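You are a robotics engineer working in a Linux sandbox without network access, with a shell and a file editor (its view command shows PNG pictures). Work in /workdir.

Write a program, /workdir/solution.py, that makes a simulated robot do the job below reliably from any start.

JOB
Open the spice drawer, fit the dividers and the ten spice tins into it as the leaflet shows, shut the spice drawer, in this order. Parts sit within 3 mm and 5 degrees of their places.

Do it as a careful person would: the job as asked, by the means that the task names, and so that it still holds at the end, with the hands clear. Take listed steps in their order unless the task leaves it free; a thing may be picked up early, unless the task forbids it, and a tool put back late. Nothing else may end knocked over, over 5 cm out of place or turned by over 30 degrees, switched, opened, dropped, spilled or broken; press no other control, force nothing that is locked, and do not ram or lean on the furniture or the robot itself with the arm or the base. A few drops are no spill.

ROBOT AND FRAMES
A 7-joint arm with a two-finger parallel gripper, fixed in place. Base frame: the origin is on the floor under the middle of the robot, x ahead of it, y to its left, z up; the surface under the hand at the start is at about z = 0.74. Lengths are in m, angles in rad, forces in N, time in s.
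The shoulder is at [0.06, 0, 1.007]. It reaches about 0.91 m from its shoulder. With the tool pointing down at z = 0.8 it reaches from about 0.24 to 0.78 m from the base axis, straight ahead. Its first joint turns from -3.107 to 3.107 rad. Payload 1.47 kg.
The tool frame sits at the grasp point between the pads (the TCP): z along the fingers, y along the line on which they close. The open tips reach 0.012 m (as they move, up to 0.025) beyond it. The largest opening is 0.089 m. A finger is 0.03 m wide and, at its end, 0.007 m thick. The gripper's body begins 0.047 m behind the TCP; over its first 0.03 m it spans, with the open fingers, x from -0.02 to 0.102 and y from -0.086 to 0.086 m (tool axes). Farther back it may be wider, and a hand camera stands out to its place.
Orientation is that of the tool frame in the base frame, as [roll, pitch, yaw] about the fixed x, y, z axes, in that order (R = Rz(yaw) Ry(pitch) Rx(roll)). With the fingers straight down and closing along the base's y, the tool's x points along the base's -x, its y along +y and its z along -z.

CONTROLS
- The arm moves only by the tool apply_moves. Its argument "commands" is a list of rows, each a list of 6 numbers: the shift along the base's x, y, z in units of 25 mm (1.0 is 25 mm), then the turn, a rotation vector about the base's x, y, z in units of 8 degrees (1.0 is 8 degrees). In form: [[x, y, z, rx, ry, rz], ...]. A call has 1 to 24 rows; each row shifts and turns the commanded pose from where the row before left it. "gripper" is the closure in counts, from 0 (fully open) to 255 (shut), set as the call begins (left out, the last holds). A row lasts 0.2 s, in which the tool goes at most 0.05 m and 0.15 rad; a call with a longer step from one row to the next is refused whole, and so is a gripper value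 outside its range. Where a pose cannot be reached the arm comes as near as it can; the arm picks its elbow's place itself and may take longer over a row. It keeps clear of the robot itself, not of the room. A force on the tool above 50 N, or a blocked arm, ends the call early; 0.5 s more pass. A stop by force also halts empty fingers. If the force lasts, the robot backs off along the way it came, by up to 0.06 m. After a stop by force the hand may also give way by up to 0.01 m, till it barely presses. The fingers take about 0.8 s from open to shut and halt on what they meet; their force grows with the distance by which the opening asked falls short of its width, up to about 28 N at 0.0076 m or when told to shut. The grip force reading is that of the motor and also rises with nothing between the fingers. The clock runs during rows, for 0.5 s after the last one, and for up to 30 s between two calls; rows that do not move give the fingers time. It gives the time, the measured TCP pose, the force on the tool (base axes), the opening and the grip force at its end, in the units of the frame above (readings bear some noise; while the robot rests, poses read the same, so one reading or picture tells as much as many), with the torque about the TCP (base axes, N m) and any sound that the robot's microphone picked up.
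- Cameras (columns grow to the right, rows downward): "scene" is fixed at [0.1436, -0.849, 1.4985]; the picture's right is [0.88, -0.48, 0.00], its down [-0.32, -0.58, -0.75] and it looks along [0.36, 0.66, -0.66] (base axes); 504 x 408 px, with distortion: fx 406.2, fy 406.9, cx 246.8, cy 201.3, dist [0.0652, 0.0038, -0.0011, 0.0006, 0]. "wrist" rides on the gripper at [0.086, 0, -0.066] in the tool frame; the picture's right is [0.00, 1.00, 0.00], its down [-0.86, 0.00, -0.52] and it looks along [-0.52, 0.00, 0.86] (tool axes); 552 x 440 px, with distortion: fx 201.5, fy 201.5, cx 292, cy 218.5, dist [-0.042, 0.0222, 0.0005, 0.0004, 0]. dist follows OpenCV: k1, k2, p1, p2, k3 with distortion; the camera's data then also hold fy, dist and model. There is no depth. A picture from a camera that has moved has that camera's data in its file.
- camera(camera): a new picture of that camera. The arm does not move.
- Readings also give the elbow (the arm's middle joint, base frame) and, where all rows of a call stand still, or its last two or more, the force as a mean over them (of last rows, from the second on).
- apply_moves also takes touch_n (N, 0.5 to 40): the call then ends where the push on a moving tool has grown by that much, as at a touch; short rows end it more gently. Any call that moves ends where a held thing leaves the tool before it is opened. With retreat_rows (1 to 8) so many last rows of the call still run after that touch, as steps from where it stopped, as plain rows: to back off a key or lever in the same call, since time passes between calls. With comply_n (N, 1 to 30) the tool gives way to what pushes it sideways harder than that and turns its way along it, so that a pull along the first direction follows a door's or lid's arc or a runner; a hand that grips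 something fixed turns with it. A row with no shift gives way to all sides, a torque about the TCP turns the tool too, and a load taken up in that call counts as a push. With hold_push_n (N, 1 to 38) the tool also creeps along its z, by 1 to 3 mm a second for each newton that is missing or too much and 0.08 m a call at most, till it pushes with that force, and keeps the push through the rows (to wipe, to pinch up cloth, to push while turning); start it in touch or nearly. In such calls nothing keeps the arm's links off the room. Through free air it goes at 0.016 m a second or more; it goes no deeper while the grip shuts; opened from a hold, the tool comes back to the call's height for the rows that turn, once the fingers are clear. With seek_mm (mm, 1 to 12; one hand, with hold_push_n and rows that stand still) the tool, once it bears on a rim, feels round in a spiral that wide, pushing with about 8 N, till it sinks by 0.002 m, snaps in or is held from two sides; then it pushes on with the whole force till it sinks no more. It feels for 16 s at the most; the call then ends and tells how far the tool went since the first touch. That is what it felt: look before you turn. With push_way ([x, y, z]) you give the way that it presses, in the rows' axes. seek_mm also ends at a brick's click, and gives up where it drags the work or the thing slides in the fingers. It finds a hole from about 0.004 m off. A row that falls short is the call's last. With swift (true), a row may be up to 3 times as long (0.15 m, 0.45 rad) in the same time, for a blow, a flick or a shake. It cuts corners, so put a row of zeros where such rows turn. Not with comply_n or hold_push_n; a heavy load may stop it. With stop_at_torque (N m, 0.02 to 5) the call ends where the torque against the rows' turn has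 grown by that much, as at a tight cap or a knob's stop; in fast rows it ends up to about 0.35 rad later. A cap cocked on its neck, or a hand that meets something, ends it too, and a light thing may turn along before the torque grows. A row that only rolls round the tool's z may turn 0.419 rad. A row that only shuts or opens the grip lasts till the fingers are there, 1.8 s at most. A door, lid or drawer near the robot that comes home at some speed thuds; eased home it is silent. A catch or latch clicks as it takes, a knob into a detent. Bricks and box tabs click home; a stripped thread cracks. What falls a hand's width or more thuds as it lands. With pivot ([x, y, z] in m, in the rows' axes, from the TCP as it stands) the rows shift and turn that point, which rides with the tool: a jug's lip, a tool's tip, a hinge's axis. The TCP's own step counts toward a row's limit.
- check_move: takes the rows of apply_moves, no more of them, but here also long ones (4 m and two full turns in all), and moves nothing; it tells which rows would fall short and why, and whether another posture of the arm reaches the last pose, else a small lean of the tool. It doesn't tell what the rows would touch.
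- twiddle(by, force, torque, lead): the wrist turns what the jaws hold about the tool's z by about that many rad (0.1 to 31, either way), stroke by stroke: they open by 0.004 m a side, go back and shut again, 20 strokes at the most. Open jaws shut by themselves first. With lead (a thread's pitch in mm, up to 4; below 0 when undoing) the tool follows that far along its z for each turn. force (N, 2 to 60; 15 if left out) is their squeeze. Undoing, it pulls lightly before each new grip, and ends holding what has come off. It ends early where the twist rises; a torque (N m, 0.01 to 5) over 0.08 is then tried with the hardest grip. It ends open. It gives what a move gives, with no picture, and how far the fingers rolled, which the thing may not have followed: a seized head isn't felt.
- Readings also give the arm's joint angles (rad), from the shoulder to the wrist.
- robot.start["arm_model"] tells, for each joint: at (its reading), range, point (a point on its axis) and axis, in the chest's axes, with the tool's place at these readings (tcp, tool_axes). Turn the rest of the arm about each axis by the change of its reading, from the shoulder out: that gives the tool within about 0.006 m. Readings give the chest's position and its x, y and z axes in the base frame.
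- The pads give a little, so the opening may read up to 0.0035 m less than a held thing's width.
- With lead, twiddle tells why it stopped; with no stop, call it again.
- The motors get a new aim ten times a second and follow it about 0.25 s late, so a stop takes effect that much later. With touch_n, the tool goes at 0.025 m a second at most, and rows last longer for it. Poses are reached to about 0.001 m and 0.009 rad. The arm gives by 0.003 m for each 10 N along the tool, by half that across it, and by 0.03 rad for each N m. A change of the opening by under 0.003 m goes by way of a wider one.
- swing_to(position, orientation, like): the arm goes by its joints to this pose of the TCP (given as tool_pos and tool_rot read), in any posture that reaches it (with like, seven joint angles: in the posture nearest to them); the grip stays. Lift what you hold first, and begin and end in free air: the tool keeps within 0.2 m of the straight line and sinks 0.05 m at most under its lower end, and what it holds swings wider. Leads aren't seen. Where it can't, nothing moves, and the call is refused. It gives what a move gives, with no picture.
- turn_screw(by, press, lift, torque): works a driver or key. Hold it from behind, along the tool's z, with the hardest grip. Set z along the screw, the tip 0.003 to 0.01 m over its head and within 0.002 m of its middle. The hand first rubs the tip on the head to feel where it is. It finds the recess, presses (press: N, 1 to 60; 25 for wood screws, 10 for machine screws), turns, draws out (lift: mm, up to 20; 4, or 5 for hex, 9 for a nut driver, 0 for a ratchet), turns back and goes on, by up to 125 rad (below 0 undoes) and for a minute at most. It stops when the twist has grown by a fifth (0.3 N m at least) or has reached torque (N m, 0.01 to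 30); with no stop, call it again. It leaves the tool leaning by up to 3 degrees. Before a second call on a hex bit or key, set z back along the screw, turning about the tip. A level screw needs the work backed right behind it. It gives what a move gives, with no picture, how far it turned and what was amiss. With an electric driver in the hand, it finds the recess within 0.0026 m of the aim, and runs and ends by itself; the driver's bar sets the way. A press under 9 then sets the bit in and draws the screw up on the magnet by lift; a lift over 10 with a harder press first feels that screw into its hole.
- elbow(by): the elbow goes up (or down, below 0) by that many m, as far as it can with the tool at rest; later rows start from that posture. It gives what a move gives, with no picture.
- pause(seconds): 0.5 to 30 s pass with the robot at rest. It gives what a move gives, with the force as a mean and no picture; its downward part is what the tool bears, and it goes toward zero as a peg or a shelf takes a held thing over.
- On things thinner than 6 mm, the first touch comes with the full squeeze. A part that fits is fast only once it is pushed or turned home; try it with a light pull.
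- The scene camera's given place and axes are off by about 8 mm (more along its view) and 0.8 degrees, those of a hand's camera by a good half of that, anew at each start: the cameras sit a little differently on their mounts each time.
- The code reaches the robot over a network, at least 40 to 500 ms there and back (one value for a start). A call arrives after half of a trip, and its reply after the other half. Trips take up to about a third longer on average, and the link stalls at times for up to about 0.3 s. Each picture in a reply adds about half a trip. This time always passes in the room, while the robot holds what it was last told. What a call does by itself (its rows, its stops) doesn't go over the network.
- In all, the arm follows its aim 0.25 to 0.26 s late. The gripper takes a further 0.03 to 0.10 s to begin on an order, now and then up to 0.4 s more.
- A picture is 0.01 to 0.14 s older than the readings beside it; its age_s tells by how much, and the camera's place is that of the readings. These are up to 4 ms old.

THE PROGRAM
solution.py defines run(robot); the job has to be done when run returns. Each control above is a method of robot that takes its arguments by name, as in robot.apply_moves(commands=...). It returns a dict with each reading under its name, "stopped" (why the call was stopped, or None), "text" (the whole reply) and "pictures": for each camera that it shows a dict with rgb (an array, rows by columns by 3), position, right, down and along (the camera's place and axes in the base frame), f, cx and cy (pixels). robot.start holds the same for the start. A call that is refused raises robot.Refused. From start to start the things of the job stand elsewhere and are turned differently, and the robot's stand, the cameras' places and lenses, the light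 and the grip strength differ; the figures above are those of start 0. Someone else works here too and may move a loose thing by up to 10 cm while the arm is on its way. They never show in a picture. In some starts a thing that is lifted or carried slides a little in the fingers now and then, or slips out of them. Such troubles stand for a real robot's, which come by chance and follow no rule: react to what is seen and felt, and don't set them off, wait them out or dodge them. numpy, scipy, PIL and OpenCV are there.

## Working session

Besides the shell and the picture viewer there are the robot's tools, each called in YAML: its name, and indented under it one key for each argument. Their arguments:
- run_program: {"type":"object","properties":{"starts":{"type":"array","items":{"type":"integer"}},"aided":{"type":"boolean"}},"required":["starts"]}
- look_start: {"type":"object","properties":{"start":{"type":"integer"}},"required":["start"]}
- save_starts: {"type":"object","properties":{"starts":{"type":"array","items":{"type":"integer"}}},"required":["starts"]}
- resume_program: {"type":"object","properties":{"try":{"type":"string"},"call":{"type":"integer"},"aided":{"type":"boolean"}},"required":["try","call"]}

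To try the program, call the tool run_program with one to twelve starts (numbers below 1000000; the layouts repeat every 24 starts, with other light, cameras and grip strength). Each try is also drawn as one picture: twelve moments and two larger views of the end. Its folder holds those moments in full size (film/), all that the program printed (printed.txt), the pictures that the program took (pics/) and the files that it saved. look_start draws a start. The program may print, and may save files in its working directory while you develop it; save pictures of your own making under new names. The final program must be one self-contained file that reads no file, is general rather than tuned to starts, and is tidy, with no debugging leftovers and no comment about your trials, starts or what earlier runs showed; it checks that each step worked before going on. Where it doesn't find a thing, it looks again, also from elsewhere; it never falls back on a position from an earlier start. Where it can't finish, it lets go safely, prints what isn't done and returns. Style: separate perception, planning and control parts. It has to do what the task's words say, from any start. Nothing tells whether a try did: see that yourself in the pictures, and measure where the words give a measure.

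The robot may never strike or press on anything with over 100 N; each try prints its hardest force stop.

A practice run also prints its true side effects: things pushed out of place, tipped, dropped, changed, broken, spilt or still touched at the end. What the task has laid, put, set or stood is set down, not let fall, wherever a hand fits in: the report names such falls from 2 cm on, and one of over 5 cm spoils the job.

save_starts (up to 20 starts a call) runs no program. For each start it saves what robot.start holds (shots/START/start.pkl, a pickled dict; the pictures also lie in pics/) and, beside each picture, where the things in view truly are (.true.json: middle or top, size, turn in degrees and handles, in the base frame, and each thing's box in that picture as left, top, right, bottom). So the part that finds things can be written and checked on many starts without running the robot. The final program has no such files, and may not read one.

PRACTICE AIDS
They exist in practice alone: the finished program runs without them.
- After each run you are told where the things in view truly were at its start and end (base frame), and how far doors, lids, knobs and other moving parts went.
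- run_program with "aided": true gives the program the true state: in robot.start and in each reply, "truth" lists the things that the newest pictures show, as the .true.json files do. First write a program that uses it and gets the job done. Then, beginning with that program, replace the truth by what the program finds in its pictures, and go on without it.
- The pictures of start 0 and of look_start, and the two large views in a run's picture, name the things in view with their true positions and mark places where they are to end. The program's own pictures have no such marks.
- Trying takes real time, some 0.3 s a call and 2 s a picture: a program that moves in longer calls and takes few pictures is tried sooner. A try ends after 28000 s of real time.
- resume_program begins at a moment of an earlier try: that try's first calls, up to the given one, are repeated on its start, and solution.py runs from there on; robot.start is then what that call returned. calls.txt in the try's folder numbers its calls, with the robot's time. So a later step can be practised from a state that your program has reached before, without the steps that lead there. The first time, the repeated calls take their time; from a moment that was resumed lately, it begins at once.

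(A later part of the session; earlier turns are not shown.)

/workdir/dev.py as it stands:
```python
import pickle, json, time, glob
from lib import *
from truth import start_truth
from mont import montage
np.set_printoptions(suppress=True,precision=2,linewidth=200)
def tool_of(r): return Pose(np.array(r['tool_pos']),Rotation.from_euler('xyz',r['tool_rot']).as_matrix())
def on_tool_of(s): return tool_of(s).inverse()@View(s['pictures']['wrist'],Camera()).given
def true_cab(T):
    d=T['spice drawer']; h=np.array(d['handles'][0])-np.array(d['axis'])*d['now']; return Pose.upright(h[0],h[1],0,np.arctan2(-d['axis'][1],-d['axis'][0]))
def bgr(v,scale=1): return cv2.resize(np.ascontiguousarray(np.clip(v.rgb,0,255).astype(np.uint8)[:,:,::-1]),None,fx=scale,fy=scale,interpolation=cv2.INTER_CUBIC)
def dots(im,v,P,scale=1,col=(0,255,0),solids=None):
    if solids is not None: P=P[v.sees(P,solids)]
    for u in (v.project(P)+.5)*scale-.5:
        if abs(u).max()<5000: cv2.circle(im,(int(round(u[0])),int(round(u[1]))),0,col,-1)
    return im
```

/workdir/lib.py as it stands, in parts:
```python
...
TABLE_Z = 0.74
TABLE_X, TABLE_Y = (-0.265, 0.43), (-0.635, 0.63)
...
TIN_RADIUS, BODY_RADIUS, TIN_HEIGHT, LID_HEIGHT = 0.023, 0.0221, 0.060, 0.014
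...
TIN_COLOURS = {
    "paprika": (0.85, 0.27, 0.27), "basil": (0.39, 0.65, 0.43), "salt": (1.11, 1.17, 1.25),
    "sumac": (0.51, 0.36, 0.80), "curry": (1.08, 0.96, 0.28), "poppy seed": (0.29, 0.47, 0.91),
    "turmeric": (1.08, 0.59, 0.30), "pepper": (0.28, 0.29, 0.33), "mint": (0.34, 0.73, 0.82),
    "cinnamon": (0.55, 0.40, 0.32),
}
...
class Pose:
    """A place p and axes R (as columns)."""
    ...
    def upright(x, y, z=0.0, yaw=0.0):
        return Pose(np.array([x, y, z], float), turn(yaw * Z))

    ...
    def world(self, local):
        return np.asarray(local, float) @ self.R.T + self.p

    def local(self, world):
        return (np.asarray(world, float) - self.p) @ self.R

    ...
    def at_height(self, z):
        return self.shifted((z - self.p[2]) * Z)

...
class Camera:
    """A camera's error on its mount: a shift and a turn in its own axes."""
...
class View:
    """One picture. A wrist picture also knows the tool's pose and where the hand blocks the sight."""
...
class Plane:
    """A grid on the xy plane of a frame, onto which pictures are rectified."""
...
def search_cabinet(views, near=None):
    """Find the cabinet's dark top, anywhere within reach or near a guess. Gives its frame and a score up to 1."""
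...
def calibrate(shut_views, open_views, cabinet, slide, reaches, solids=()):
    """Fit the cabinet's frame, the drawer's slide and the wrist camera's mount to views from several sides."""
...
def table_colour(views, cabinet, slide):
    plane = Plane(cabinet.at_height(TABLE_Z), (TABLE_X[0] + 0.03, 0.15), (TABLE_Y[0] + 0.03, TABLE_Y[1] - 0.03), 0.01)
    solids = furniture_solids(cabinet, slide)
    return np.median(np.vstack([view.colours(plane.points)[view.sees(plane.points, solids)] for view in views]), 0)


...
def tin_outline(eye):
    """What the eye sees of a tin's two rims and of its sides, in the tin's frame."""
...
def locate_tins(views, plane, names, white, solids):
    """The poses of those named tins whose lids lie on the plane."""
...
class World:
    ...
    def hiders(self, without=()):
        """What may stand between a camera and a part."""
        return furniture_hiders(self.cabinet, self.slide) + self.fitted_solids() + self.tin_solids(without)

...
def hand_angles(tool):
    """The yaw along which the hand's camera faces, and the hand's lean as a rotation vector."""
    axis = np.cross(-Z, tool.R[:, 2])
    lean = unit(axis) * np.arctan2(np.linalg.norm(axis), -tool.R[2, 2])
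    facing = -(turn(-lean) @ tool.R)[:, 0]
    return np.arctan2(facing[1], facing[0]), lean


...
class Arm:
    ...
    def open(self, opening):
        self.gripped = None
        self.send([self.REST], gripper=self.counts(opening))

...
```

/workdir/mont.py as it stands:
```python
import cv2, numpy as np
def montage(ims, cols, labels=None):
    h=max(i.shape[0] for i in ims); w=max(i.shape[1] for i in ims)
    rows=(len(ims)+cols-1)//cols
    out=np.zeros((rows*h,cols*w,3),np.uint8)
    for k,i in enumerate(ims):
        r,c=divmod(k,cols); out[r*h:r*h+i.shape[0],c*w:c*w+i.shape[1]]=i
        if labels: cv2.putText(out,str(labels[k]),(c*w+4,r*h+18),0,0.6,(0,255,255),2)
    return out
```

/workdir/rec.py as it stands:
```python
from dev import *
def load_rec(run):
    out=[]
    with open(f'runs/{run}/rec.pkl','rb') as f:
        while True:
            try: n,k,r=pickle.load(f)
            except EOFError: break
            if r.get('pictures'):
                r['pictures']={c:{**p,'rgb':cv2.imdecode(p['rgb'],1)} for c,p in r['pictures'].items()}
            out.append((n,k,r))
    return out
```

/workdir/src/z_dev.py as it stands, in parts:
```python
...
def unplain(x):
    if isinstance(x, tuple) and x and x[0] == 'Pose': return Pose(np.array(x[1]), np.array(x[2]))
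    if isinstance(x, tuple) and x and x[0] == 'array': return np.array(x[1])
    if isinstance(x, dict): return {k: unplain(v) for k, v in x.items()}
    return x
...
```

```bash
cd /workdir && cat > t31.py <<'E'
from rec import *
import ast
def state_of(run,n): 
    import solution
    return solution.unplain(ast.literal_eval(open(f'runs/{run}/state_{n}.txt').read()))
ims=[]
for run,n0,idx in (('011_start46',158,(168,191)),('011_start22',172,(188,215))):
    R=load_rec(run); st=state_of(run,n0); cam=Camera(); cam.error=st['error']; ot=Pose(st['on_tool'].p,st['on_tool'].R)
    for i in idx:
        n,k,r=R[i]; v=View(r['pictures']['wrist'],cam,ot,0.045)
        t=min(r['truth'],key=lambda t:np.linalg.norm(v.tool.p-t['centre']))
        pose=Pose.upright(*t['centre'],hand_angles(v.tool)[0])
        P,_=tin_outline(pose.local(v.eye))
        im=bgr(v,4); dots(im,v,pose.world(P),4,solids=[])
        ims.append(im[4*120:4*340,4*180:4*400])
cv2.imwrite('o.png',montage(ims,2))
E
python t31.py
```

```text
(no output)
```

View /workdir/o.png

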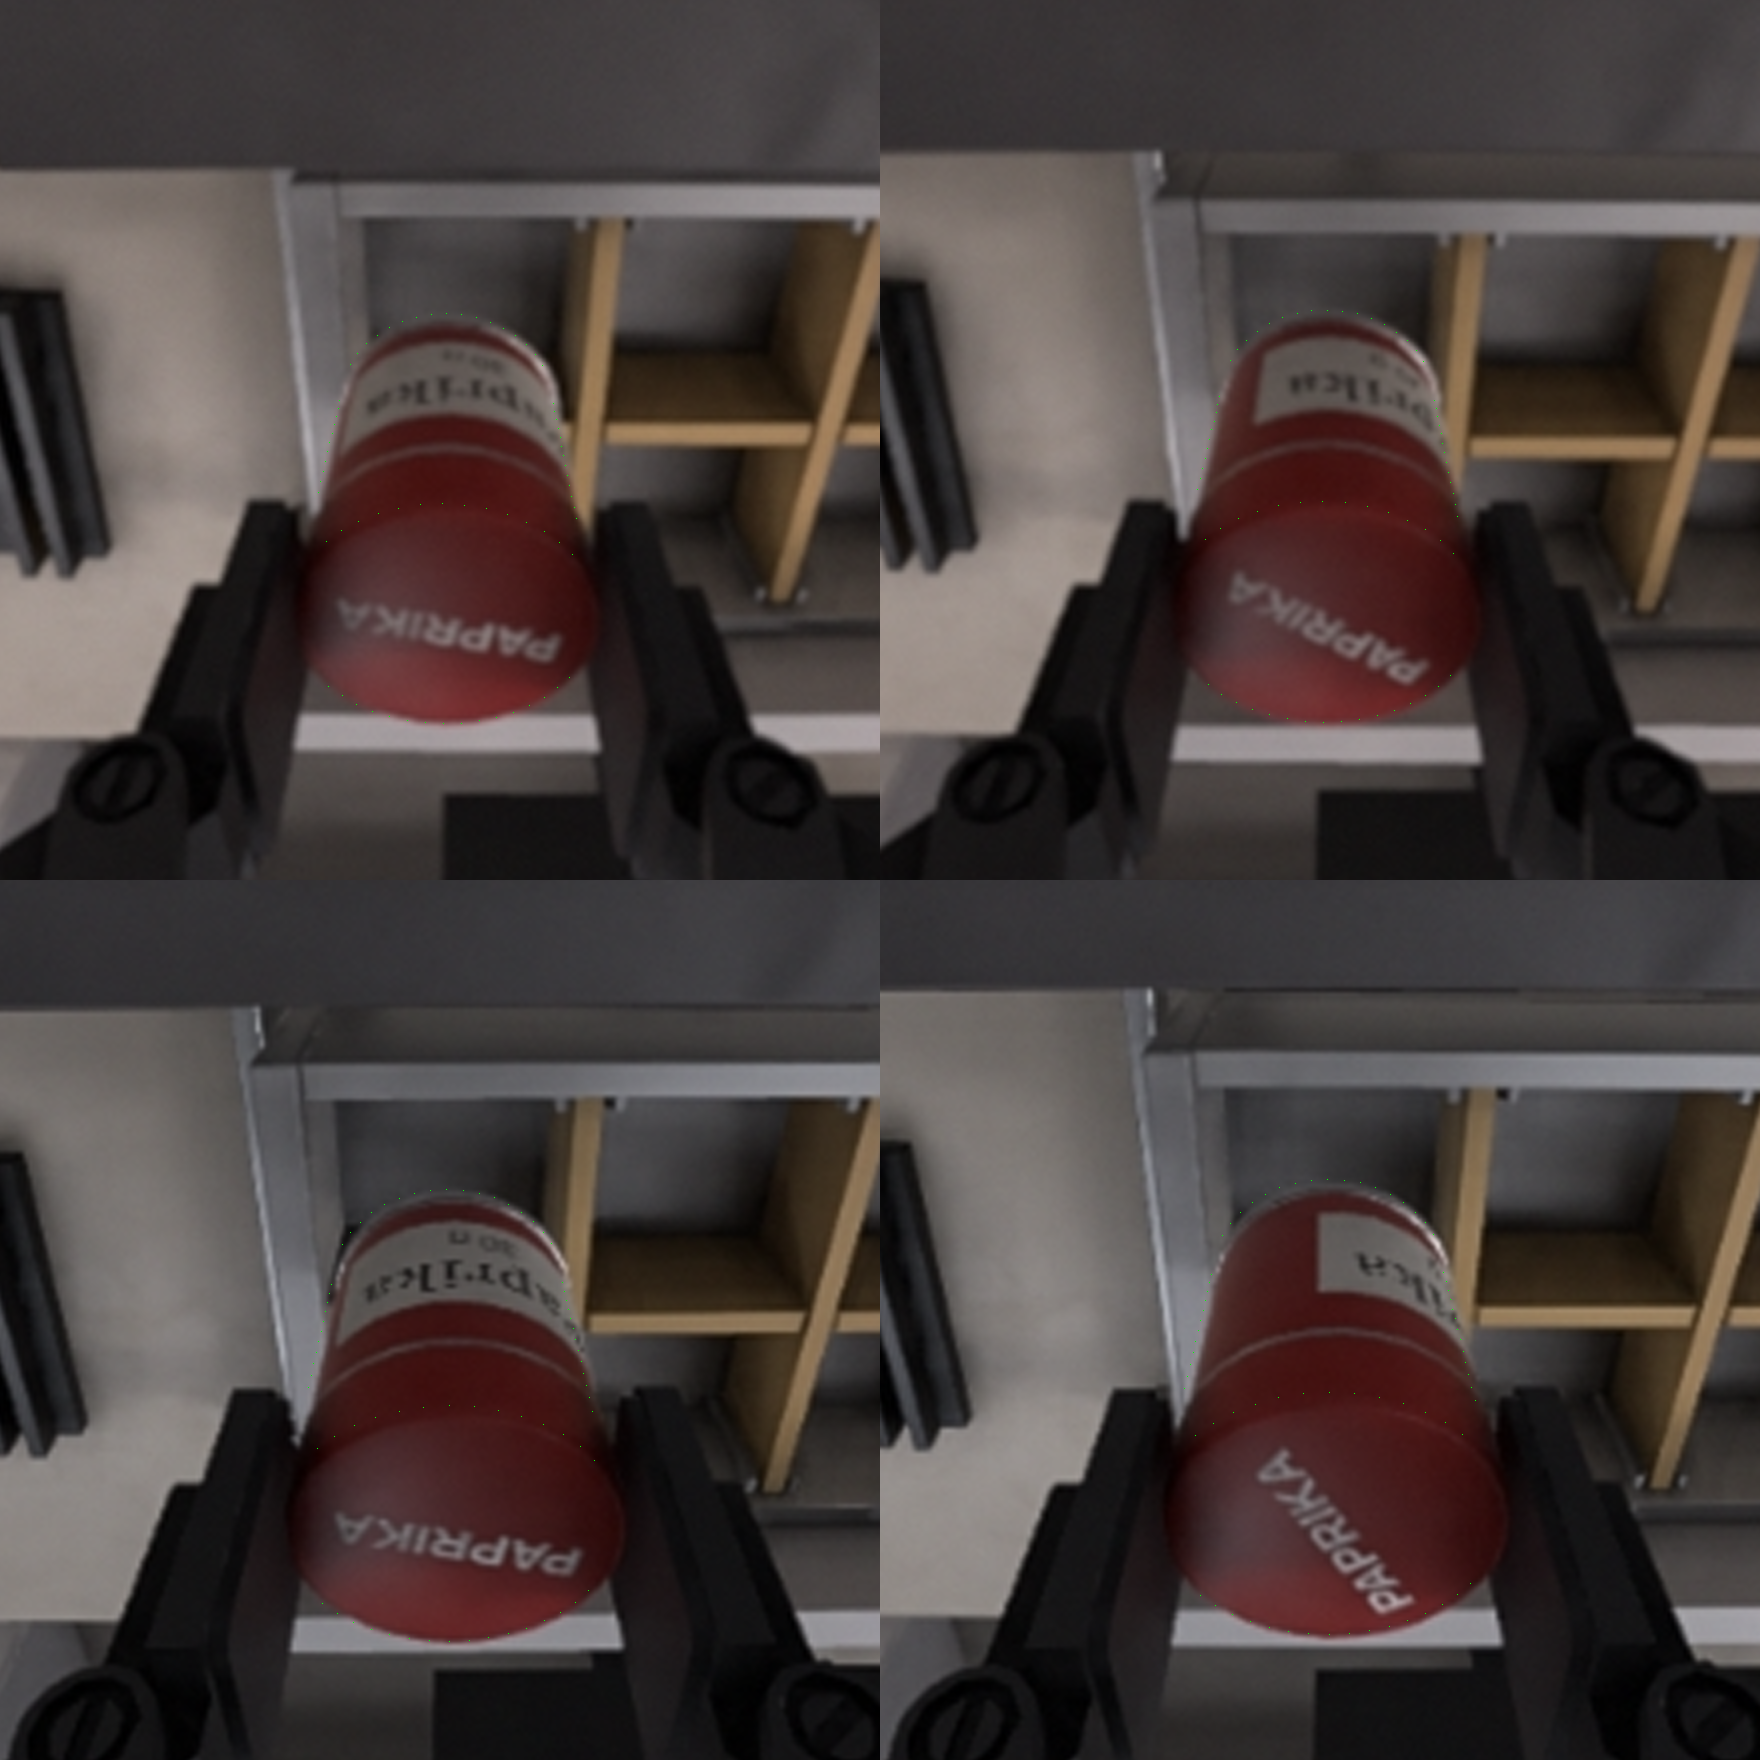

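```bash
cd /workdir && cut -c1-330 runs/011_start70/dev.txt; ls runs/011_start70/pics | grep png; python - <<'E'
import cv2,glob
from mont import montage
f=sorted(glob.glob('runs/011_start70/pics/*wrist.png'))[:9]
cv2.imwrite('o.png',montage([cv2.imread(x) for x in f],3,[x[-13:] for x in f]))
E
```

```text
> survey  #0
  > find_cabinet  #0
    = search_cabinet P[553.  96.   0.]y0.0 0.99 (3.5s)
    > go_home  #0
      #1 t4 to [ 370.1 -144.4 1129.8] err [ 0.  -0.1  0. ] [0. 0. 0.] F[0.12, 0.13, -0.29] T[0.01, -0.03, 0.01] w88.7 q3 0.76 q7 2.17 
    > look_from -0.0200 -0.1400 1.0200 1.5708 #2
      #3 t12 to [ 533.  -44. 1020.] err [ 1.4 -1.1  1.6] [ 0.1 -0.   0.1] F[-0.3, 1.3, 0.2] T[-0.01, -0.03, 0.03] w88.7 q3 -0.10 q7 1.48 
    > look_from 0.0000 0.0000 1.0000 3.1416 #4
      #5 t15 to [ 553.   96. 1000.] err [ 1.5 -0.4 -1.1] [-0.1  0.   0. ] F[1.0, 0.6, 0.4] T[-0.03, 0.05, -0.01] w88.7 q3 0.07 q7 0.20 
    > look_from -0.0200 0.1400 1.0200 -1.5708 #6
      #7 t19 to [ 533.  236. 1020.] err [-1.9 -0.4  0.3] [ 0.   0.2 -0.2] F[0.28, 0.15, 0.12] T[0.02, 0.04, -0.02] w88.7 q3 0.26 q7 -1.07 
    = search_cabinet P[553.  80.   0.]y0.0 0.94 (0.3s)
    = calibrate P[556.7  80.9   0. ]y0.9 slide 0.0 sup 0.80 cam [ -0.9   0.8  -4.7  -8.2   7.8 -18.5] true [([[0.556, 0.08, 0.798]], 0.0)] (0.9s)
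  > read_leaflet  #8
    > look_from -0.0300 0.2900 1.0000 -1.5708 #8
      #9 t23 to [ 522.2  370.4 1000. ] err [ 2.1 -1.5 -0.8] [0.1 0.  0.1] F[0.8, 0.1, -0.6] T[0.02, 0.01, -0.01] w88.7 q3 0.33 q7 -0.83 
    > spot_rack . #10
      = locate_rack P[476.9 443.8   0. ]y-2.7 0.78 (2.1s)
    < spot_rack True
    = read_plan ['paprika', 'basil', 'salt', 'sumac', 'curry', 'poppy seed', 'turmeric', 'pepper', 'mint', 'cinnamon'] (3.3s)
  > find_tins [paprika,basil,salt,sumac] #10
    > look_from -0.0900 -0.0600 1.0000 3.1416 #10
      #11 t32 to [ 467.7   19.5 1000. ] err [-1.3  1.2 -0.6] [-0.2 -0.2  0.2] F[-0.44, -0.49, -0.28] T[0.02, 0.05, -0.02] w88.7 q3 0.01 q7 0.03 
    > look_from -0.0600 -0.3800 1.0000 2.5000 #12
      #13 t34 to [ 502.7 -300.  1000. ] err [-3.2 -1.2  1.8] [ 0.  -0.   0.1] F[-0.03, -0.9, -0.37] T[0.02, 0.03, 0.0] w88.7 q3 -0.33 q7 -0.02 
    > look_from 0.0600 -0.3600 1.0000 1.5708 #14
      #15 t37 to [ 622.3 -278.1 1000. ] err [ 2.6  2.7 -0.6] [ 0.  -0.   0.1] F[-0.7, 0.5, -0.2] T[0.03, -0.03, 0.0] w88.7 q3 -0.38 q7 0.99 
    = locate_tins mint err[ 3.3 -0.1  0. ] paprika err[4.4 1.4 0. ] salt err[ 3.4 -2.9  0. ] curry err[0.5 0.7 0. ] turmeric err[ 2.4 -3.4  0. ] cinnamon err[ 3.9 -0.4  0. ] poppy seed err[1.2 1.1 0. ] sumac err[1.7 1.7 0. ] pepper err[ 2.2 -2.3  0. ] (2.6s)
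    > look_from -0.1000 0.3000 1.0000 3.1416 #16
      #17 t44 to [ 452.1  379.3 1000. ] err [-1.4  0.   0.4] [-0.  -0.1  0. ] F[0.19, 0.91, 0.01] T[0.0, 0.0, -0.04] w88.7 q3 0.24 q7 0.79 
    = locate_tins mint err[ 3.3 -0.1  0. ] paprika err[4.4 1.4 0. ] salt err[ 3.4 -2.9  0. ] curry err[0.5 0.7 0. ] turmeric err[ 2.4 -3.4  0. ] cinnamon err[ 3.9 -0.4  0. ] poppy seed err[1.2 1.1 0. ] sumac err[1.7 1.7 0. ] pepper err[ 2.2 -2.3  0. ] (3.1s)
    > look_from -0.1200 -0.2000 0.9500 1.5708 #18
      #19 t51 to [ 439.9 -121.   950. ] err [-0.7 -2.1 -1.9] [-0.   0.1 -0.1] F[-0.2, 0.0, -0.6] T[-0.01, -0.02, -0.02] w88.7 q3 -0.31 q7 1.31 
    > look_from -0.1500 -0.5000 0.9500 2.3000 #20
      #21 t53 to [ 414.5 -421.4  950. ] err [ 3.2 -0.6 -0.7] [-0.1 -0.2  0. ] F[-0.22, -0.72, 0.12] T[0.0, 0.01, -0.02] w88.7 q3 -0.64 q7 -0.20 
    = locate_tins paprika err[3.9 2.6 0. ] mint err[1.7 4.1 0. ] curry err[1.1 0.3 0. ] salt err[1.5 0.2 0. ] cinnamon err[4.  0.2 0. ] turmeric err[ 0. -0.  0.] basil err[4.3 4.1 0. ] sumac err[3.1 1.8 0. ] pepper err[4.4 0.4 0. ] (4.4s)
    > look_from 0.1200 -0.3000 0.9800 1.2000 #22
      #23 t61 to [ 681.4 -217.2  980. ] err [-3.   0.9 -1. ] [-0.1 -0.3 -0.1] F[0.3, 0.32, -0.1] T[0.03, -0.02, 0.0] w88.7 q3 -0.59 q7 1.41 
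    = locate_tins paprika err[3.9 2.6 0. ] mint err[ 3.9 -2.4  0. ] salt err[1.5 0.2 0. ] cinnamon err[4.  0.2 0. ] basil err[ 3.1 -0.   0. ] curry err[1.1 0.3 0. ] turmeric err[ 0. -0.  0.] sumac err[ 0.3 -1.6  0. ] poppy seed err[ 2.4 -2.6  0. ] pepper err[4.4 0.4 0. ] (4.7s)
> make_way  #24
  = plan_rack_place P[476.9 443.8   0. ]y-2.7 (0.1s)
  = tins_to_move ['curry'] (0.3s)
  > park_tin curry #24
    > take_tin curry . #24
      #25 t70 to [381.1 -51.7 859.2] err [ 2.   0.6 -1.3] [0.1 0.2 0.2] F[-0.1, -0.5, 0.0] T[0.02, -0.04, 0.05] w63.7 q3 -0.55 q7 0.20 
      > spot_tin curry 0.1500 #25
        = locate_tins curry err[0.2 2.  0. ] (0.4s)
      < spot_tin True
      > take P[380.2 -50.  799.2]y-9.1 0.0460 0.0640 #26
        #27 t72 to [380.2 -50.  829.2] err [1.  0.3 0.7] [-0.1  0.1  0.1] F[-0.1, 0.2, -0.8] T[-0.05, -0.03, 0.02] w63.7 q3 -0.57 q7 0.19 
        #28 t73 to [380.2 -50.  799.2] err [ 1.4  0.8 -1.8] [-0.1  0.   0.1] F[0.4, 0.0, 0.4] T[0.01, 0.01, -0.01] w63.7 q3 -0.60 q7 0.14 
        #29 t74 to [380.2 -50.  799.2] err [-0.   0.4  0.4] [ 0.  -0.1  0.1] F[0.0, 0.1, 0.8] T[-0.02, 0.03, -0.01] w63.7 q3 -0.60 q7 0.14 
      < take True
    < take_tin P[ 0.1  0.2 29.5]y-180.0
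    #31 t78 to [ 369.8 -121.9  824.5] err [-0.4  0.8  3.2] [-0.1 -0.   0.2] F[-0.1, -0.27, -0.51] T[0.01, -0.03, -0.03] w45.5 q3 -0.70 q7 0.21 curry tin in tool [-0.5  0.  29.7] tilt 0 
    > set_tin_down curry P[ 369.8 -121.9  799.5]y-21.5 P[ 0.1  0.2 29.5]y-180.0 0.0020 #31
      #32 t80 to [ 369.8 -121.9  804.5] err [ 0.8 -0.  -0.2] [-0.1 -0.   0.2] F[0.3, 0.0, -1.6] T[0.0, 0.0, 0.0] w45.5 q3 -0.73 q7 0.15 curry tin in tool [-0.6  0.3 29.3] tilt 0 
      #33 t81 to [ 369.9 -121.9  795.5] err [-0.  -0.2  3.8] [-0.1 -0.   0.2] F[-0.5, -0.5, 0.0] T[-0.04, 0.02, -0.02] w45.5 q3 -0.74 q7 0.14 curry tin in tool [-0.  -0.1 29.3] tilt 0 STOP row 5: the force on the tool changed by
      #35 t83 to [ 369.9 -121.9  859.3] err [-0.4  0.8  0.8] [-0.1 -0.2 -0.1] F[0.4, 0.2, 0.1] T[-0.03, 0.03, -0.01] w54.1 q3 -0.65 q7 0.24 
    < set_tin_down True
  > find_tins [paprika,basil,salt,sumac] #35
    > look_from -0.0900 -0.0600 1.0000 3.1416 #35
      #36 t86 to [ 467.7   19.5 1000. ] err [-0.8  1.3  1.7] [-0.3  0.1 -0.1] F[0.58, 0.9, -0.09] T[0.02, 0.0, -0.01] w88.9 q3 -0.40 q7 0.13 
    > look_from -0.0600 -0.3800 1.0000 2.5000 #37
      #38 t88 to [ 502.7 -300.  1000. ] err [ 1.5 -0.6  0. ] [ 0.2  0.2 -0.1] F[-0.6, -0.8, 0.2] T[0.03, 0.02, 0.01] w88.9 q3 -0.80 q7 -0.12 
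    > look_from 0.0600 -0.3600 1.0000 1.5708 #39
      #40 t91 to [ 622.3 -278.1 1000. ] err [-2.2  0.4 -1.9] [ 0. -0.  0.] F[0.73, -0.12, 0.1] T[0.03, 0.0, -0.03] w88.9 q3 -0.80 q7 0.85 
    = locate_tins mint err[3.4 0.7 0. ] salt err[ 2.8 -0.9  0. ] paprika err[4.7 1.4 0. ] turmeric err[ 2.3 -3.1  0. ] cinnamon err[ 4.2 -0.4  0. ] curry err[0.7 0.1 0. ] poppy seed err[1.9 0.2 0. ] pepper err[ 1.6 -1.5  0. ] (2.8s)
    > look_from -0.1000 0.3000 1.0000 3.1416 #41
      #42 t98 to [ 452.1  379.3 1000. ] err [-3.6 -1.2 -5.9] [-0.1 -0.   0. ] F[-0.07, 0.47, 0.2] T[0.03, -0.01, 0.04] w88.9 q3 -0.37 q7 0.69 
    = locate_tins mint err[3.4 0.7 0. ] salt err[ 2.8 -0.9  0. ] paprika err[4.7 1.4 0. ] turmeric err[ 2.3 -3.1  0. ] cinnamon err[ 4.2 -0.4  0. ] curry err[0.7 0.1 0. ] poppy seed err[1.9 0.2 0. ] pepper err[ 1.6 -1.5  0. ] (3.3s)
    > look_from -0.1200 -0.2000 0.9500 1.5708 #43
      #44 t105 to [ 439.9 -121.   950. ] err [0.4 3.5 6.1] [-0.   0.1  0. ] F[-0.1, 0.6, -0.2] T[-0.03, -0.02, -0.01] w88.9 q3 -0.81 q7 1.48 
    > look_from -0.1500 -0.5000 0.9500 2.3000 #45
      #46 t108 to [ 414.5 -421.4  950. ] err [ 3.7 -4.4  1.4] [-0.  -0.1  0.1] F[-1.6, -1.2, 0.8] T[-0.01, -0.01, 0.03] w88.9 q3 -1.02 q7 -0.34 
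    = locate_tins mint err[3.4 0.7 0. ] curry err[ 2.3 -0.2  0. ] salt err[1.1 0.4 0. ] turmeric err[-0.  -0.2  0. ] sumac err[3.3 1.7 0. ] cinnamon err[ 4. -0.  0.] poppy seed err[4.5 1.3 0. ] pepper err[ 4.8 -0.1  0. ] (4.2s)
    > look_from 0.1200 -0.3000 0.9800 1.2000 #47
      #48 t115 to [ 681.4 -217.2  980. ] err [-1.6  3.4 -1.6] [ 0.1 -0.1 -0.1] F[0.47, 0.68, 0.34] T[-0.01, 0.02, -0.01] w88.9 q3 -0.99 q7 1.30 
    = locate_tins mint err[3.3 2.5 0. ] curry err[ 2.3 -0.2  0. ] salt err[1.1 0.4 0. ] basil err[3.2 0.1 0. ] turmeric err[-0.  -0.2  0. ] cinnamon err[ 4. -0.  0.] sumac err[ 0.5 -2.1  0. ] poppy seed err[ 2.3 -2.5  0. ] pepper err[ 4.8 -0.1  0. ] (5.0s)
> withdraw  #49
  #50 t121 to [ 677.  -212.8 1030. ] err [-2.7 -2.2  1.6] [-0.1  0.  -0. ] F[0.2, 0.1, -0.6] T[0.0, 0.0, 0.01] w88.9 q3 -0.96 q7 1.35 
000_scene.png
000_wrist.png
005_wrist.png
008_wrist.png
010_wrist.png
013_wrist.png
016_wrist.png
018_wrist.png
021_wrist.png
024_wrist.png
027_wrist.png
029_wrist.png
032_wrist.png
035_wrist.png
048_wrist.png
051_wrist.png
053_wrist.png
056_wrist.png
059_wrist.png
061_wrist.png
064_wrist.png
```

View /workdir/o.png

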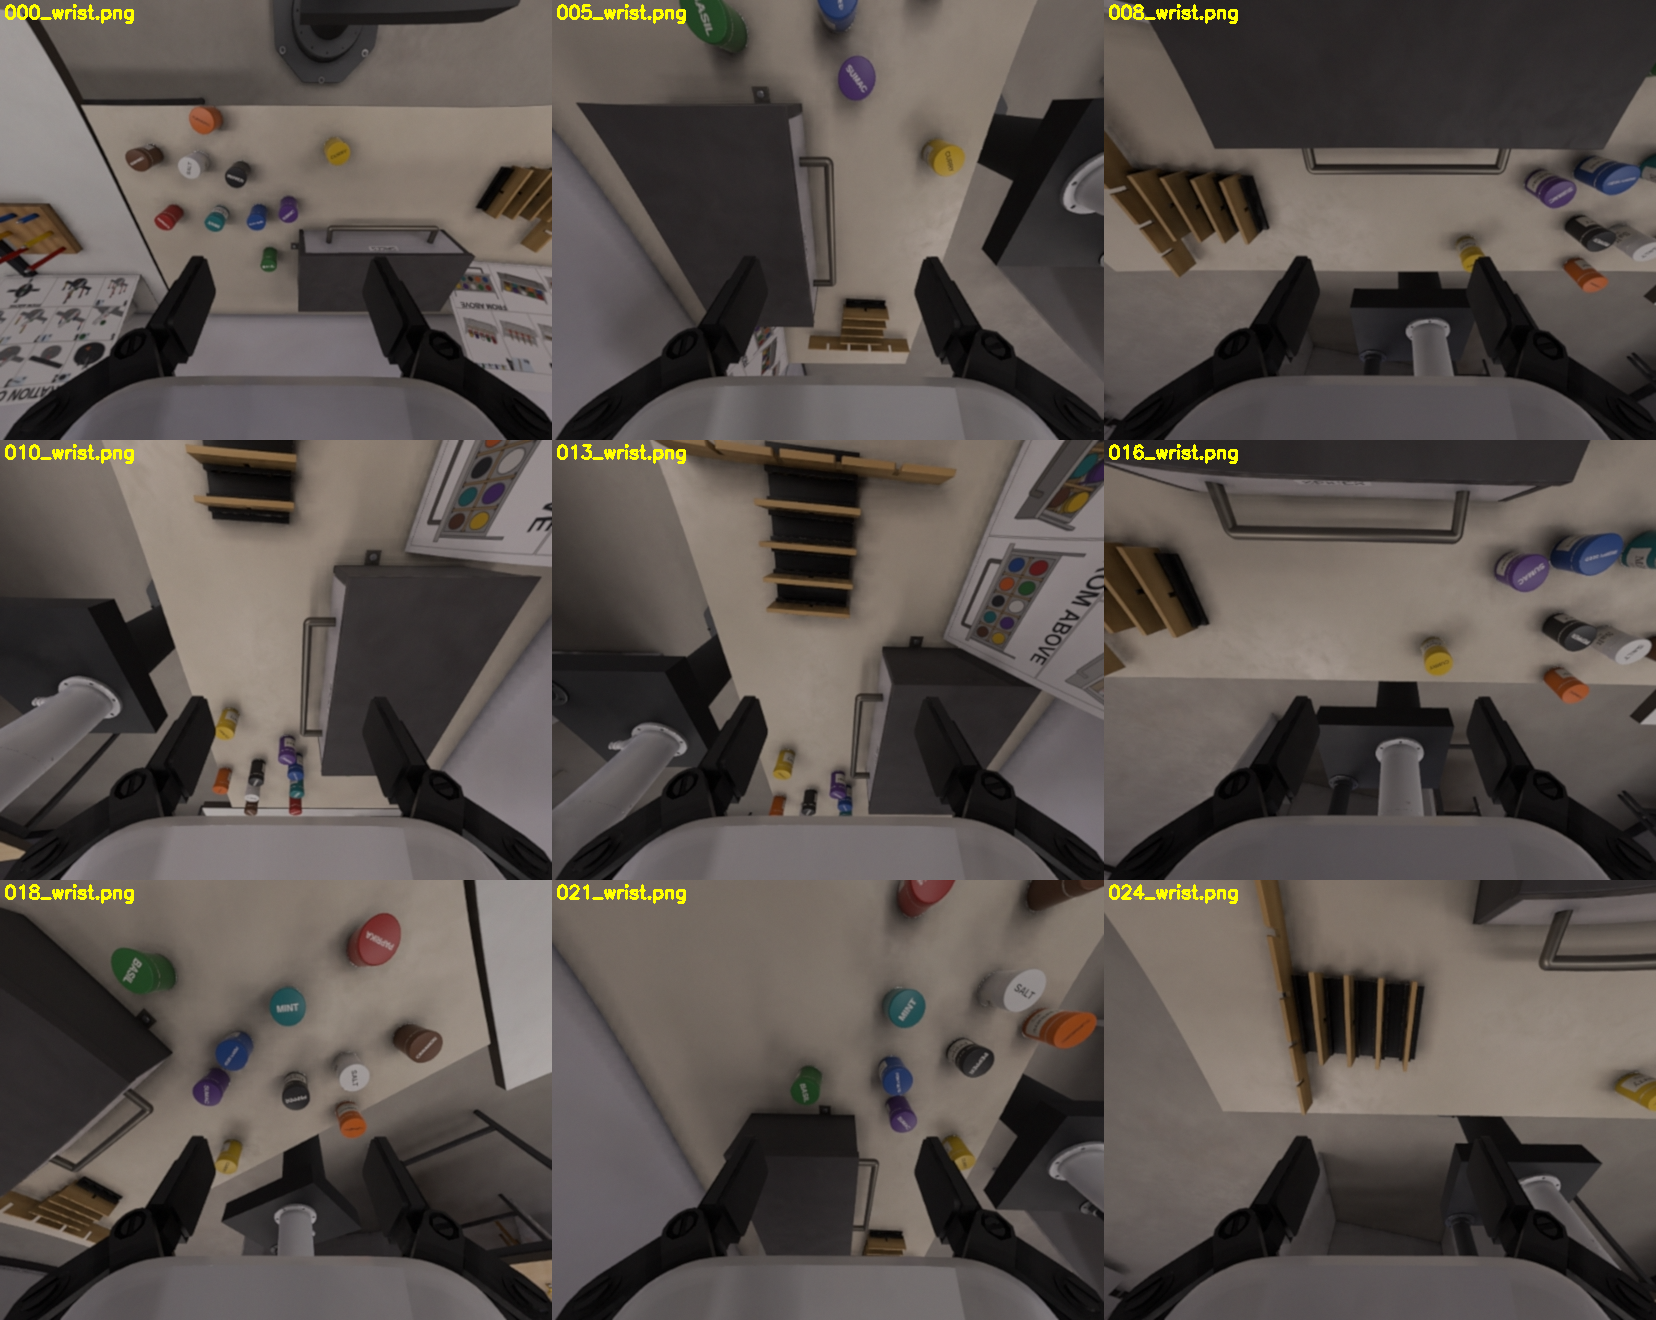

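```bash
cd /workdir && cat > t32.py <<'E'
from rec import *
import sys
for run in sys.argv[1:]:
    R=load_rec(run); s=R[0][2]; ot=on_tool_of(s)
    T={}
    for n,k,r in R[:20]:
        for t in r.get('truth',[]): T.setdefault(t['name'],t)
    cab=true_cab(T)
    for nv in (3,4,7):
        cam=Camera()
        views=[View(r['pictures']['wrist'],cam,ot,r.get('width',0.0888)) for n,k,r in R if n=='camera' and 'wrist' in r['pictures']][:7]
        rough,_=search_cabinet(views[:3],cab)
        c,_,fit=calibrate(views[:3],[],rough,0.0,(10,7,5,4,3,2,2))
        if nv>3: c,_,fit=calibrate(views[:nv],[],c,0.0,(6,4,3,2,2))
        w=World(cabinet=c); w.white=table_colour(views[:3],c,0)
        plane = Plane(c.at_height(TABLE_Z + TIN_HEIGHT), (TABLE_X[0] - 0.02, 0.38), (TABLE_Y[0] - 0.02, TABLE_Y[1]), 0.002)
        found=locate_tins(views[4:7],plane,list(TIN_COLOURS),w.white,w.hiders())
        e=np.array([(p.p-T[n+' tin']['centre'])[:2] for n,p in found.items()])*1e3
        print(run,nv,(c.p-cab.p)[:2]*1e3,round(np.degrees(c.yaw-cab.yaw),2),round(fit.support,2),cam.error*1e3,len(found),'tin rms',np.sqrt((e**2).sum(1).mean()).round(2))
E
python t32.py 011_start70 011_start94 011_start46 011_start22 007_start8 009_start46
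```

```text
011_start70 3 [0.73 0.88] 0.89 0.8 [ -0.86   0.8   -4.7   -8.22   7.77 -18.48] 8 tin rms 3.33
011_start70 4 [0.5  0.47] -0.1 0.79 [ 3.11  0.76 -4.73 -8.06 -1.15 -3.85] 10 tin rms 0.94
011_start70 7 [0.39 0.03] 0.05 0.8 [  1.77  -0.31  -3.39 -12.17   1.99  -4.06] 10 tin rms 0.77
011_start94 3 [-0.53 -1.93] -0.53 0.8 [-0.42  0.61  4.71 -7.94 -8.34  7.8 ] 10 tin rms 2.99
011_start94 4 [-0.46 -1.45] -0.18 0.8 [-1.8   0.29  4.64 -8.96 -4.8   2.21] 10 tin rms 1.81
011_start94 7 [-0.47 -1.57] -0.01 0.82 [-2.43  0.17  5.11 -9.31 -3.38  1.33] 10 tin rms 1.45
011_start46 3 [ 0.08 -0.21] -0.25 0.82 [ 2.32  0.74 -7.11  5.49 -7.6   0.42] 10 tin rms 1.57
011_start46 4 [0.08 0.1 ] -0.06 0.81 [ 1.45  0.73 -7.04  5.2  -5.38 -2.81] 10 tin rms 1.2
011_start46 7 [-0.11  0.51] 0.14 0.82 [ 0.8   1.45 -6.22  6.2  -4.4  -3.88] 10 tin rms 0.72
011_start22 3 [0.78 0.29] 0.38 0.86 [-1.75  0.51  5.52 -4.03  7.41 -2.24] 10 tin rms 1.91
011_start22 4 [ 0.74 -0.11] 0.13 0.85 [-0.66  0.6   5.46 -3.21  4.73  1.41] 10 tin rms 1.62
011_start22 7 [ 0.61 -0.31] 0.08 0.85 [-0.33  0.45  5.67 -3.98  3.91  2.89] 10 tin rms 1.39
007_start8 3 [0.42 0.26] 0.17 0.94 [-1.58 -0.71 -7.03 -3.91  6.41 -3.88] 10 tin rms 0.79
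007_start8 4 [0.43 0.3 ] 0.19 0.91 [-1.65 -0.73 -6.99 -3.89  6.59 -4.39] 10 tin rms 0.86
007_start8 7 [0.1  0.25] 0.12 0.88 [-1.74 -1.26 -6.29 -6.17  6.52 -2.74] 10 tin rms 0.58
009_start46 3 [ 0.18 -0.02] -0.1 0.81 [ 1.47  0.59 -7.14  5.27 -5.57 -1.75] 10 tin rms 1.29
009_start46 4 [0.17 0.01] -0.06 0.81 [ 1.31  0.58 -7.13  5.28 -5.09 -2.55] 10 tin rms 1.26
009_start46 7 [-0.06  0.7 ] 0.12 0.81 [ 0.64  0.88 -6.06  4.58 -3.9  -3.41] 10 tin rms 0.68
```

```bash
cd /workdir && grep -n "fit_divider 1" -A60 runs/011_start94/dev.txt | cut -c1-220 | head -70; python - <<'E'
import cv2,glob
from mont import montage
f=sorted(glob.glob('runs/011_start94/pics/*wrist.png'))
print([x[-13:-10] for x in f])
f=[x for x in f if int(x[-13:-10])>=110][:6]
cv2.imwrite('o.png',montage([cv2.imread(x) for x in f],3,[x[-13:] for x in f]))
E
```

```text
122:  > fit_divider 1 #75
123-    > take_divider 3 #75
124-      #76 t159 to [450.2 486.5 856.7] err [-1.  -0.8  0.1] [-0.2  0.   0.1] F[0.8, 1.0, 0.0] T[0.0, -0.01, -0.03] w27.9 q3 0.13 q7 1.01 
125-      > spot_rack . P[478.5 442.6   0. ]y-3.6 #77
126-        = locate_rack P[478.7 443.    0. ]y-3.5 0.48 (0.7s)
127-      < spot_rack True
128-      = fit_standing_divider moved [-0.   0.8  0. ] 0.0 sup 0.80 err[-0.7 -0.3  0. ] (0.1s)
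129-      > take P[450.3 487.6 796.7]y-3.5 0.0060 0.0280 #77
130-        #78 t161 to [450.3 487.6 826.7] err [-0.1  0.   0.6] [-0.3  0.  -0. ] F[0.1, -0.2, 0.4] T[0.04, -0.02, 0.01] w27.9 q3 0.12 q7 1.01 
131-        #79 t163 to [450.3 487.6 796.7] err [-2.8  1.   0.5] [-0.2  0.  -0. ] F[-0.3, 0.1, 0.4] T[0.0, -0.04, 0.02] w27.9 q3 0.12 q7 1.02 
132-        #80 t164 to [450.3 487.6 796.7] err [-0.3  0.3 -0.9] [-0.2  0.  -0. ] F[-1.0, -0.3, -0.2] T[-0.03, 0.02, 0.01] w27.9 q3 0.12 q7 1.02 
133-      < take True
134-    < take_divider P[31.4  0.3 28.1]y-180.0
135-    #82 t167 to [450.2 487.6 821.5] err [ 1.9 -0.8 -1.9] [-0.2  0.  -0. ] F[-0.6, 0.3, -0.3] T[0.02, 0.02, 0.01] w5.7 q3 0.12 q7 1.01 short divider in tool [29.  -0.1 44.6] tilt 4 
136-    > insert_divider 1 P[31.4  0.3 28.1]y-180.0 #82
137-      #85 t170 to [472.7 176.2 898.1] err [-20.4 310.6 -28.5] [ 0.  -0.  -3.6] F[0.34, -0.11, 0.01] T[0.01, -0.02, 0.01] w16.1 q3 0.13 q7 1.00 
138-    > take_divider 3 #85
139-      #86 t172 to [450.3 486.8 856.7] err [0.1 0.8 0.1] [ 0.  -0.2  0. ] F[0.2, -0.4, 0.6] T[0.01, 0.0, 0.0] w27.9 q3 0.13 q7 1.01 
140-      > spot_rack . P[478.7 443.    0. ]y-3.5 #87
141-        = locate_rack P[478.6 442.8   0. ]y-3.6 0.47 (1.0s)
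142-      < spot_rack True
143-      = fit_standing_divider moved [2.9 3.4 0. ] 0.4 sup 0.21 err[-2.7  8.9  5. ] (0.1s)
144-    > take_divider 3 #87
145-      #88 t174 to [450.3 486.6 856.7] err [ 1.1 -0.   0.3] [ 0.  -0.2  0.1] F[0.1, -0.6, 0.0] T[0.02, -0.02, 0.0] w27.9 q3 0.13 q7 1.01 
146-      > spot_rack . P[478.6 442.8   0. ]y-3.6 #89
147-        = locate_rack P[478.8 442.7   0. ]y-3.6 0.45 (0.8s)
148-      < spot_rack True
149-      = fit_standing_divider moved [3.1 2.9 0. ] 0.2 sup 0.21 err[-2.3  8.3  5. ] (0.1s)
150-    > take_divider 3 #89
151-      #90 t176 to [450.5 486.5 856.7] err [0.8 0.1 0.3] [ 0.  -0.2  0.1] F[-0.4, -0.2, 0.6] T[0.02, -0.01, 0.01] w27.9 q3 0.13 q7 1.01 
152-      > spot_rack . P[478.8 442.7   0. ]y-3.6 #91
153-        = locate_rack P[478.7 442.7   0. ]y-3.6 0.47 (0.8s)
154-      < spot_rack True
155-      = fit_standing_divider moved [3.9 0.3 0. ] -2.5 sup 0.24 err[-1.7  5.6  5. ] (0.1s)
156-    > take_divider 3 #91
157-      #92 t178 to [450.4 486.5 856.7] err [ 1.  -1.2  0.1] [ 0.  -0.1  0.1] F[-0.7, 0.0, -0.2] T[-0.01, 0.0, -0.01] w27.9 q3 0.13 q7 1.00 
158-      > spot_rack . P[478.7 442.7   0. ]y-3.6 #93
159-        = locate_rack P[478.7 442.8   0. ]y-3.6 0.53 (0.8s)
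160-      < spot_rack True
161-      = fit_standing_divider moved [3.8 0.9 0. ] -2.0 sup 0.24 err[-1.8  6.3  5. ] (0.1s)
162-    > take_divider 3 #93
163-      #94 t181 to [450.4 486.6 856.7] err [0.8 0.5 0.3] [ 0.  -0.2  0.1] F[-0.3, -0.7, -0.2] T[0.03, -0.01, 0.01] w27.9 q3 0.13 q7 1.01 
164-      > spot_rack . P[478.7 442.8   0. ]y-3.6 #95
165-        = locate_rack P[478.9 442.6   0. ]y-3.5 0.46 (0.8s)
166-      < spot_rack True
167-      = fit_standing_divider moved [3.6 1.4 0. ] -1.7 sup 0.31 err[-1.8  6.8  5. ] (0.1s)
168-    > take_divider 3 #95
169-      #96 t183 to [450.6 486.4 856.7] err [0.6 0.6 0.3] [ 0.  -0.2  0. ] F[0.5, -0.3, -0.1] T[-0.01, -0.01, 0.0] w27.9 q3 0.13 q7 1.01 
170-      > spot_rack . P[478.9 442.6   0. ]y-3.5 #97
171-        = locate_rack P[479.  442.5   0. ]y-3.5 0.47 (0.8s)
172-      < spot_rack True
173-      = fit_standing_divider moved [3.6 1.2 0. ] -1.7 sup 0.24 err[-1.8  6.5  5. ] (0.1s)
174-    > take_divider 3 #97
175-      #98 t185 to [450.6 486.4 856.7] err [ 0.2 -0.3 -0.1] [ 0.  -0.1  0. ] F[0.3, -0.2, -1.1] T[0.0, 0.03, 0.02] w27.9 q3 0.13 q7 1.01 
176-      > spot_rack . P[479.  442.5   0. ]y-3.5 #99
177-        = locate_rack P[478.9 442.8   0. ]y-3.6 0.55 (0.8s)
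178-      < spot_rack True
179-      = fit_standing_divider moved [ 3.8 -0.   0. ] -2.8 sup 0.29 err[-1.7  5.4  5. ] (0.1s)
180-> withdraw  #99
181-  #100 t188 to [ 450.8  486.1 1030. ] err [ 0.2 -0.8 -2. ] [-0.  -0.1 -0.1] F[-0.4, 0.3, 0.2] T[0.02, -0.01, 0.0] w27.9 q3 0.13 q7 0.99 
['000', '005', '008', '010', '013', '016', '018', '021', '024', '036', '039', '042', '057', '059', '062', '065', '073', '099', '110', '112', '114', '117', '119', '121', '123']
```

View /workdir/o.png

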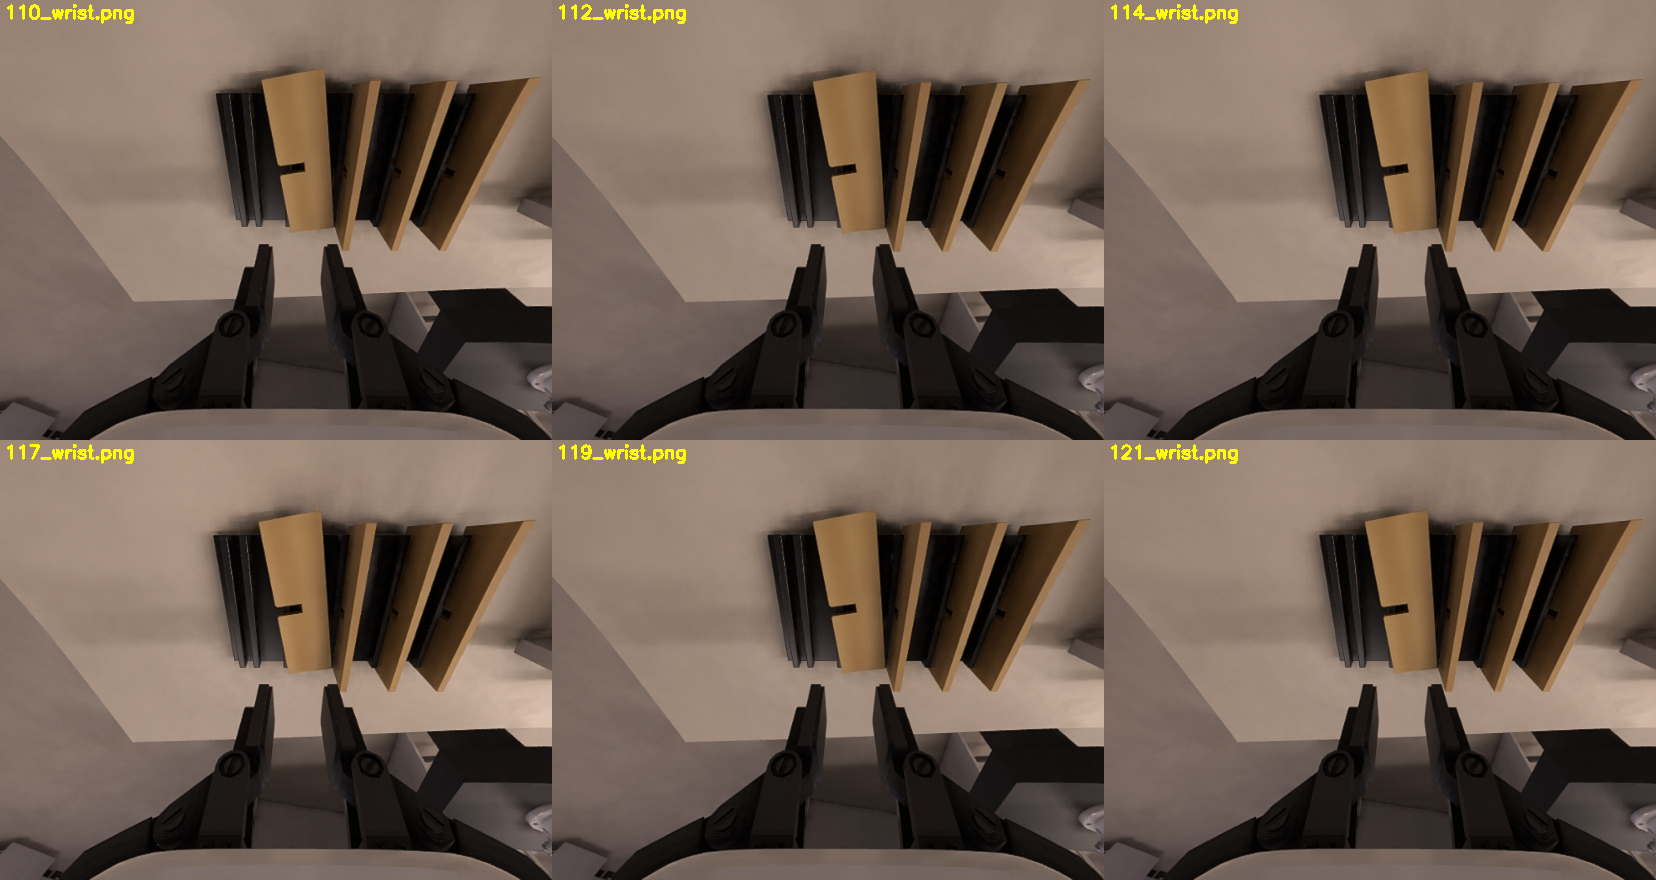

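```bash
cd /workdir && cat > slips.py <<'E'
from rec import *
import sys
for run in sys.argv[1:]:
    R=load_rec(run); held=None; nl=0
    for i,(n,k,r) in enumerate(R):
        if n!='apply_moves' or 'truth' not in r: continue
        tool=tool_of(r); T=[t for t in r['truth'] if 'tin' in t['name'] or 'divider' in t['name']]
        if k.get('gripper')==255:
            held=None
            if T and r['width']>0.003:
                t=min(T,key=lambda t:np.linalg.norm(tool.p-t['centre']))
                if np.linalg.norm(tool.p-t['centre'])<0.08: held=(t['name'],tool.local(t['centre']),r['time'],tool.p[2],np.array(t['centre'])); nl+=1; last=held[1]
            continue
        if 'gripper' in k: held=None
        if held:
            c=[t for t in T if t['name']==held[0]]
            if not c: continue
            t=min(c,key=lambda t:np.linalg.norm(tool.world(last)-t['centre']) if r['width']>0.002 else np.linalg.norm(held[4]-t['centre'])); q=tool.local(t['centre'])
            if np.linalg.norm(q-last)>0.0025 or r['width']<0.002:
                print(run,i,held[0],'lift#',nl,'dt %.1f'%(r['time']-held[2]),'rows',len(k['commands']),'dz %.0f'%((tool.p[2]-held[3])*1e3),'slide',(q-held[1])*1e3,'tilt',t.get('tilt'),'w',r['width'],(r['stopped'] or '')[:45], 'landed',(t['centre']-held[4])*1e3 if r['width']<0.002 else '')
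            last=q
            if r['width']<0.002: held=None
    print(run,'grips',nl)
E
python slips.py $(ls runs | grep -v "^00[34]") 2>&1 | cut -c1-220
```

```text
Traceback (most recent call last):
  File "/workdir/slips.py", line 4, in <module>
    R=load_rec(run); held=None; nl=0
  File "/workdir/rec.py", line 4, in load_rec
    with open(f'runs/{run}/rec.pkl','rb') as f:
         ~~~~^^^^^^^^^^^^^^^^^^^^^^^^^^^^
FileNotFoundError: [Errno 2] No such file or directory: 'runs/005_start22/rec.pkl'
```

```bash
cd /workdir && python slips.py $(ls runs/*/rec.pkl | cut -d/ -f2) 2>&1 | cut -c1-220
```

```text
007_start8 182 short divider lift# 9 dt 59.0 rows 1 dz 68 slide [0.58 0.01 1.5 ] tilt 11 w 0.0059  landed 
007_start8 grips 9
008_start8 grips 1
009_start46 grips 5
010_start22 83 short divider lift# 3 dt 1.2 rows 3 dz 25 slide [-1.64 -0.41 24.76] tilt 0 w 0.0  landed [-1.  0.  0.]
010_start22 grips 3
010_start46 grips 1
011_start22 82 short divider lift# 3 dt 1.3 rows 3 dz 27 slide [-9.11 -1.55 27.39] tilt 0 w 0.0  landed [-10.   1.   0.]
011_start22 grips 15
011_start46 205 basil tin lift# 9 dt 2.1 rows 18 dz 127 slide [  4.04  31.61 126.63] tilt 0 w 0.0 stopped in row 7: the held thing left the too landed [-27.  -1.   0.]
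011_start46 221 basil tin lift# 10 dt 2.0 rows 18 dz 127 slide [ 21.58  -4.49 126.48] tilt 0 w 0.0001 stopped in row 7: the held thing left the too landed [14.  1.  0.]
011_start46 grips 16
011_start70 grips 1
011_start94 82 short divider lift# 3 dt 1.3 rows 3 dz 23 slide [-3.21 -0.06 16.5 ] tilt 4 w 0.0057  landed 
011_start94 83 short divider lift# 3 dt 2.7 rows 15 dz 75 slide [ 1.95  6.41 80.53] tilt 90 w 0.0 stopped in row 4: the held thing left the too landed [ 5. -7. -5.]
011_start94 grips 3
```

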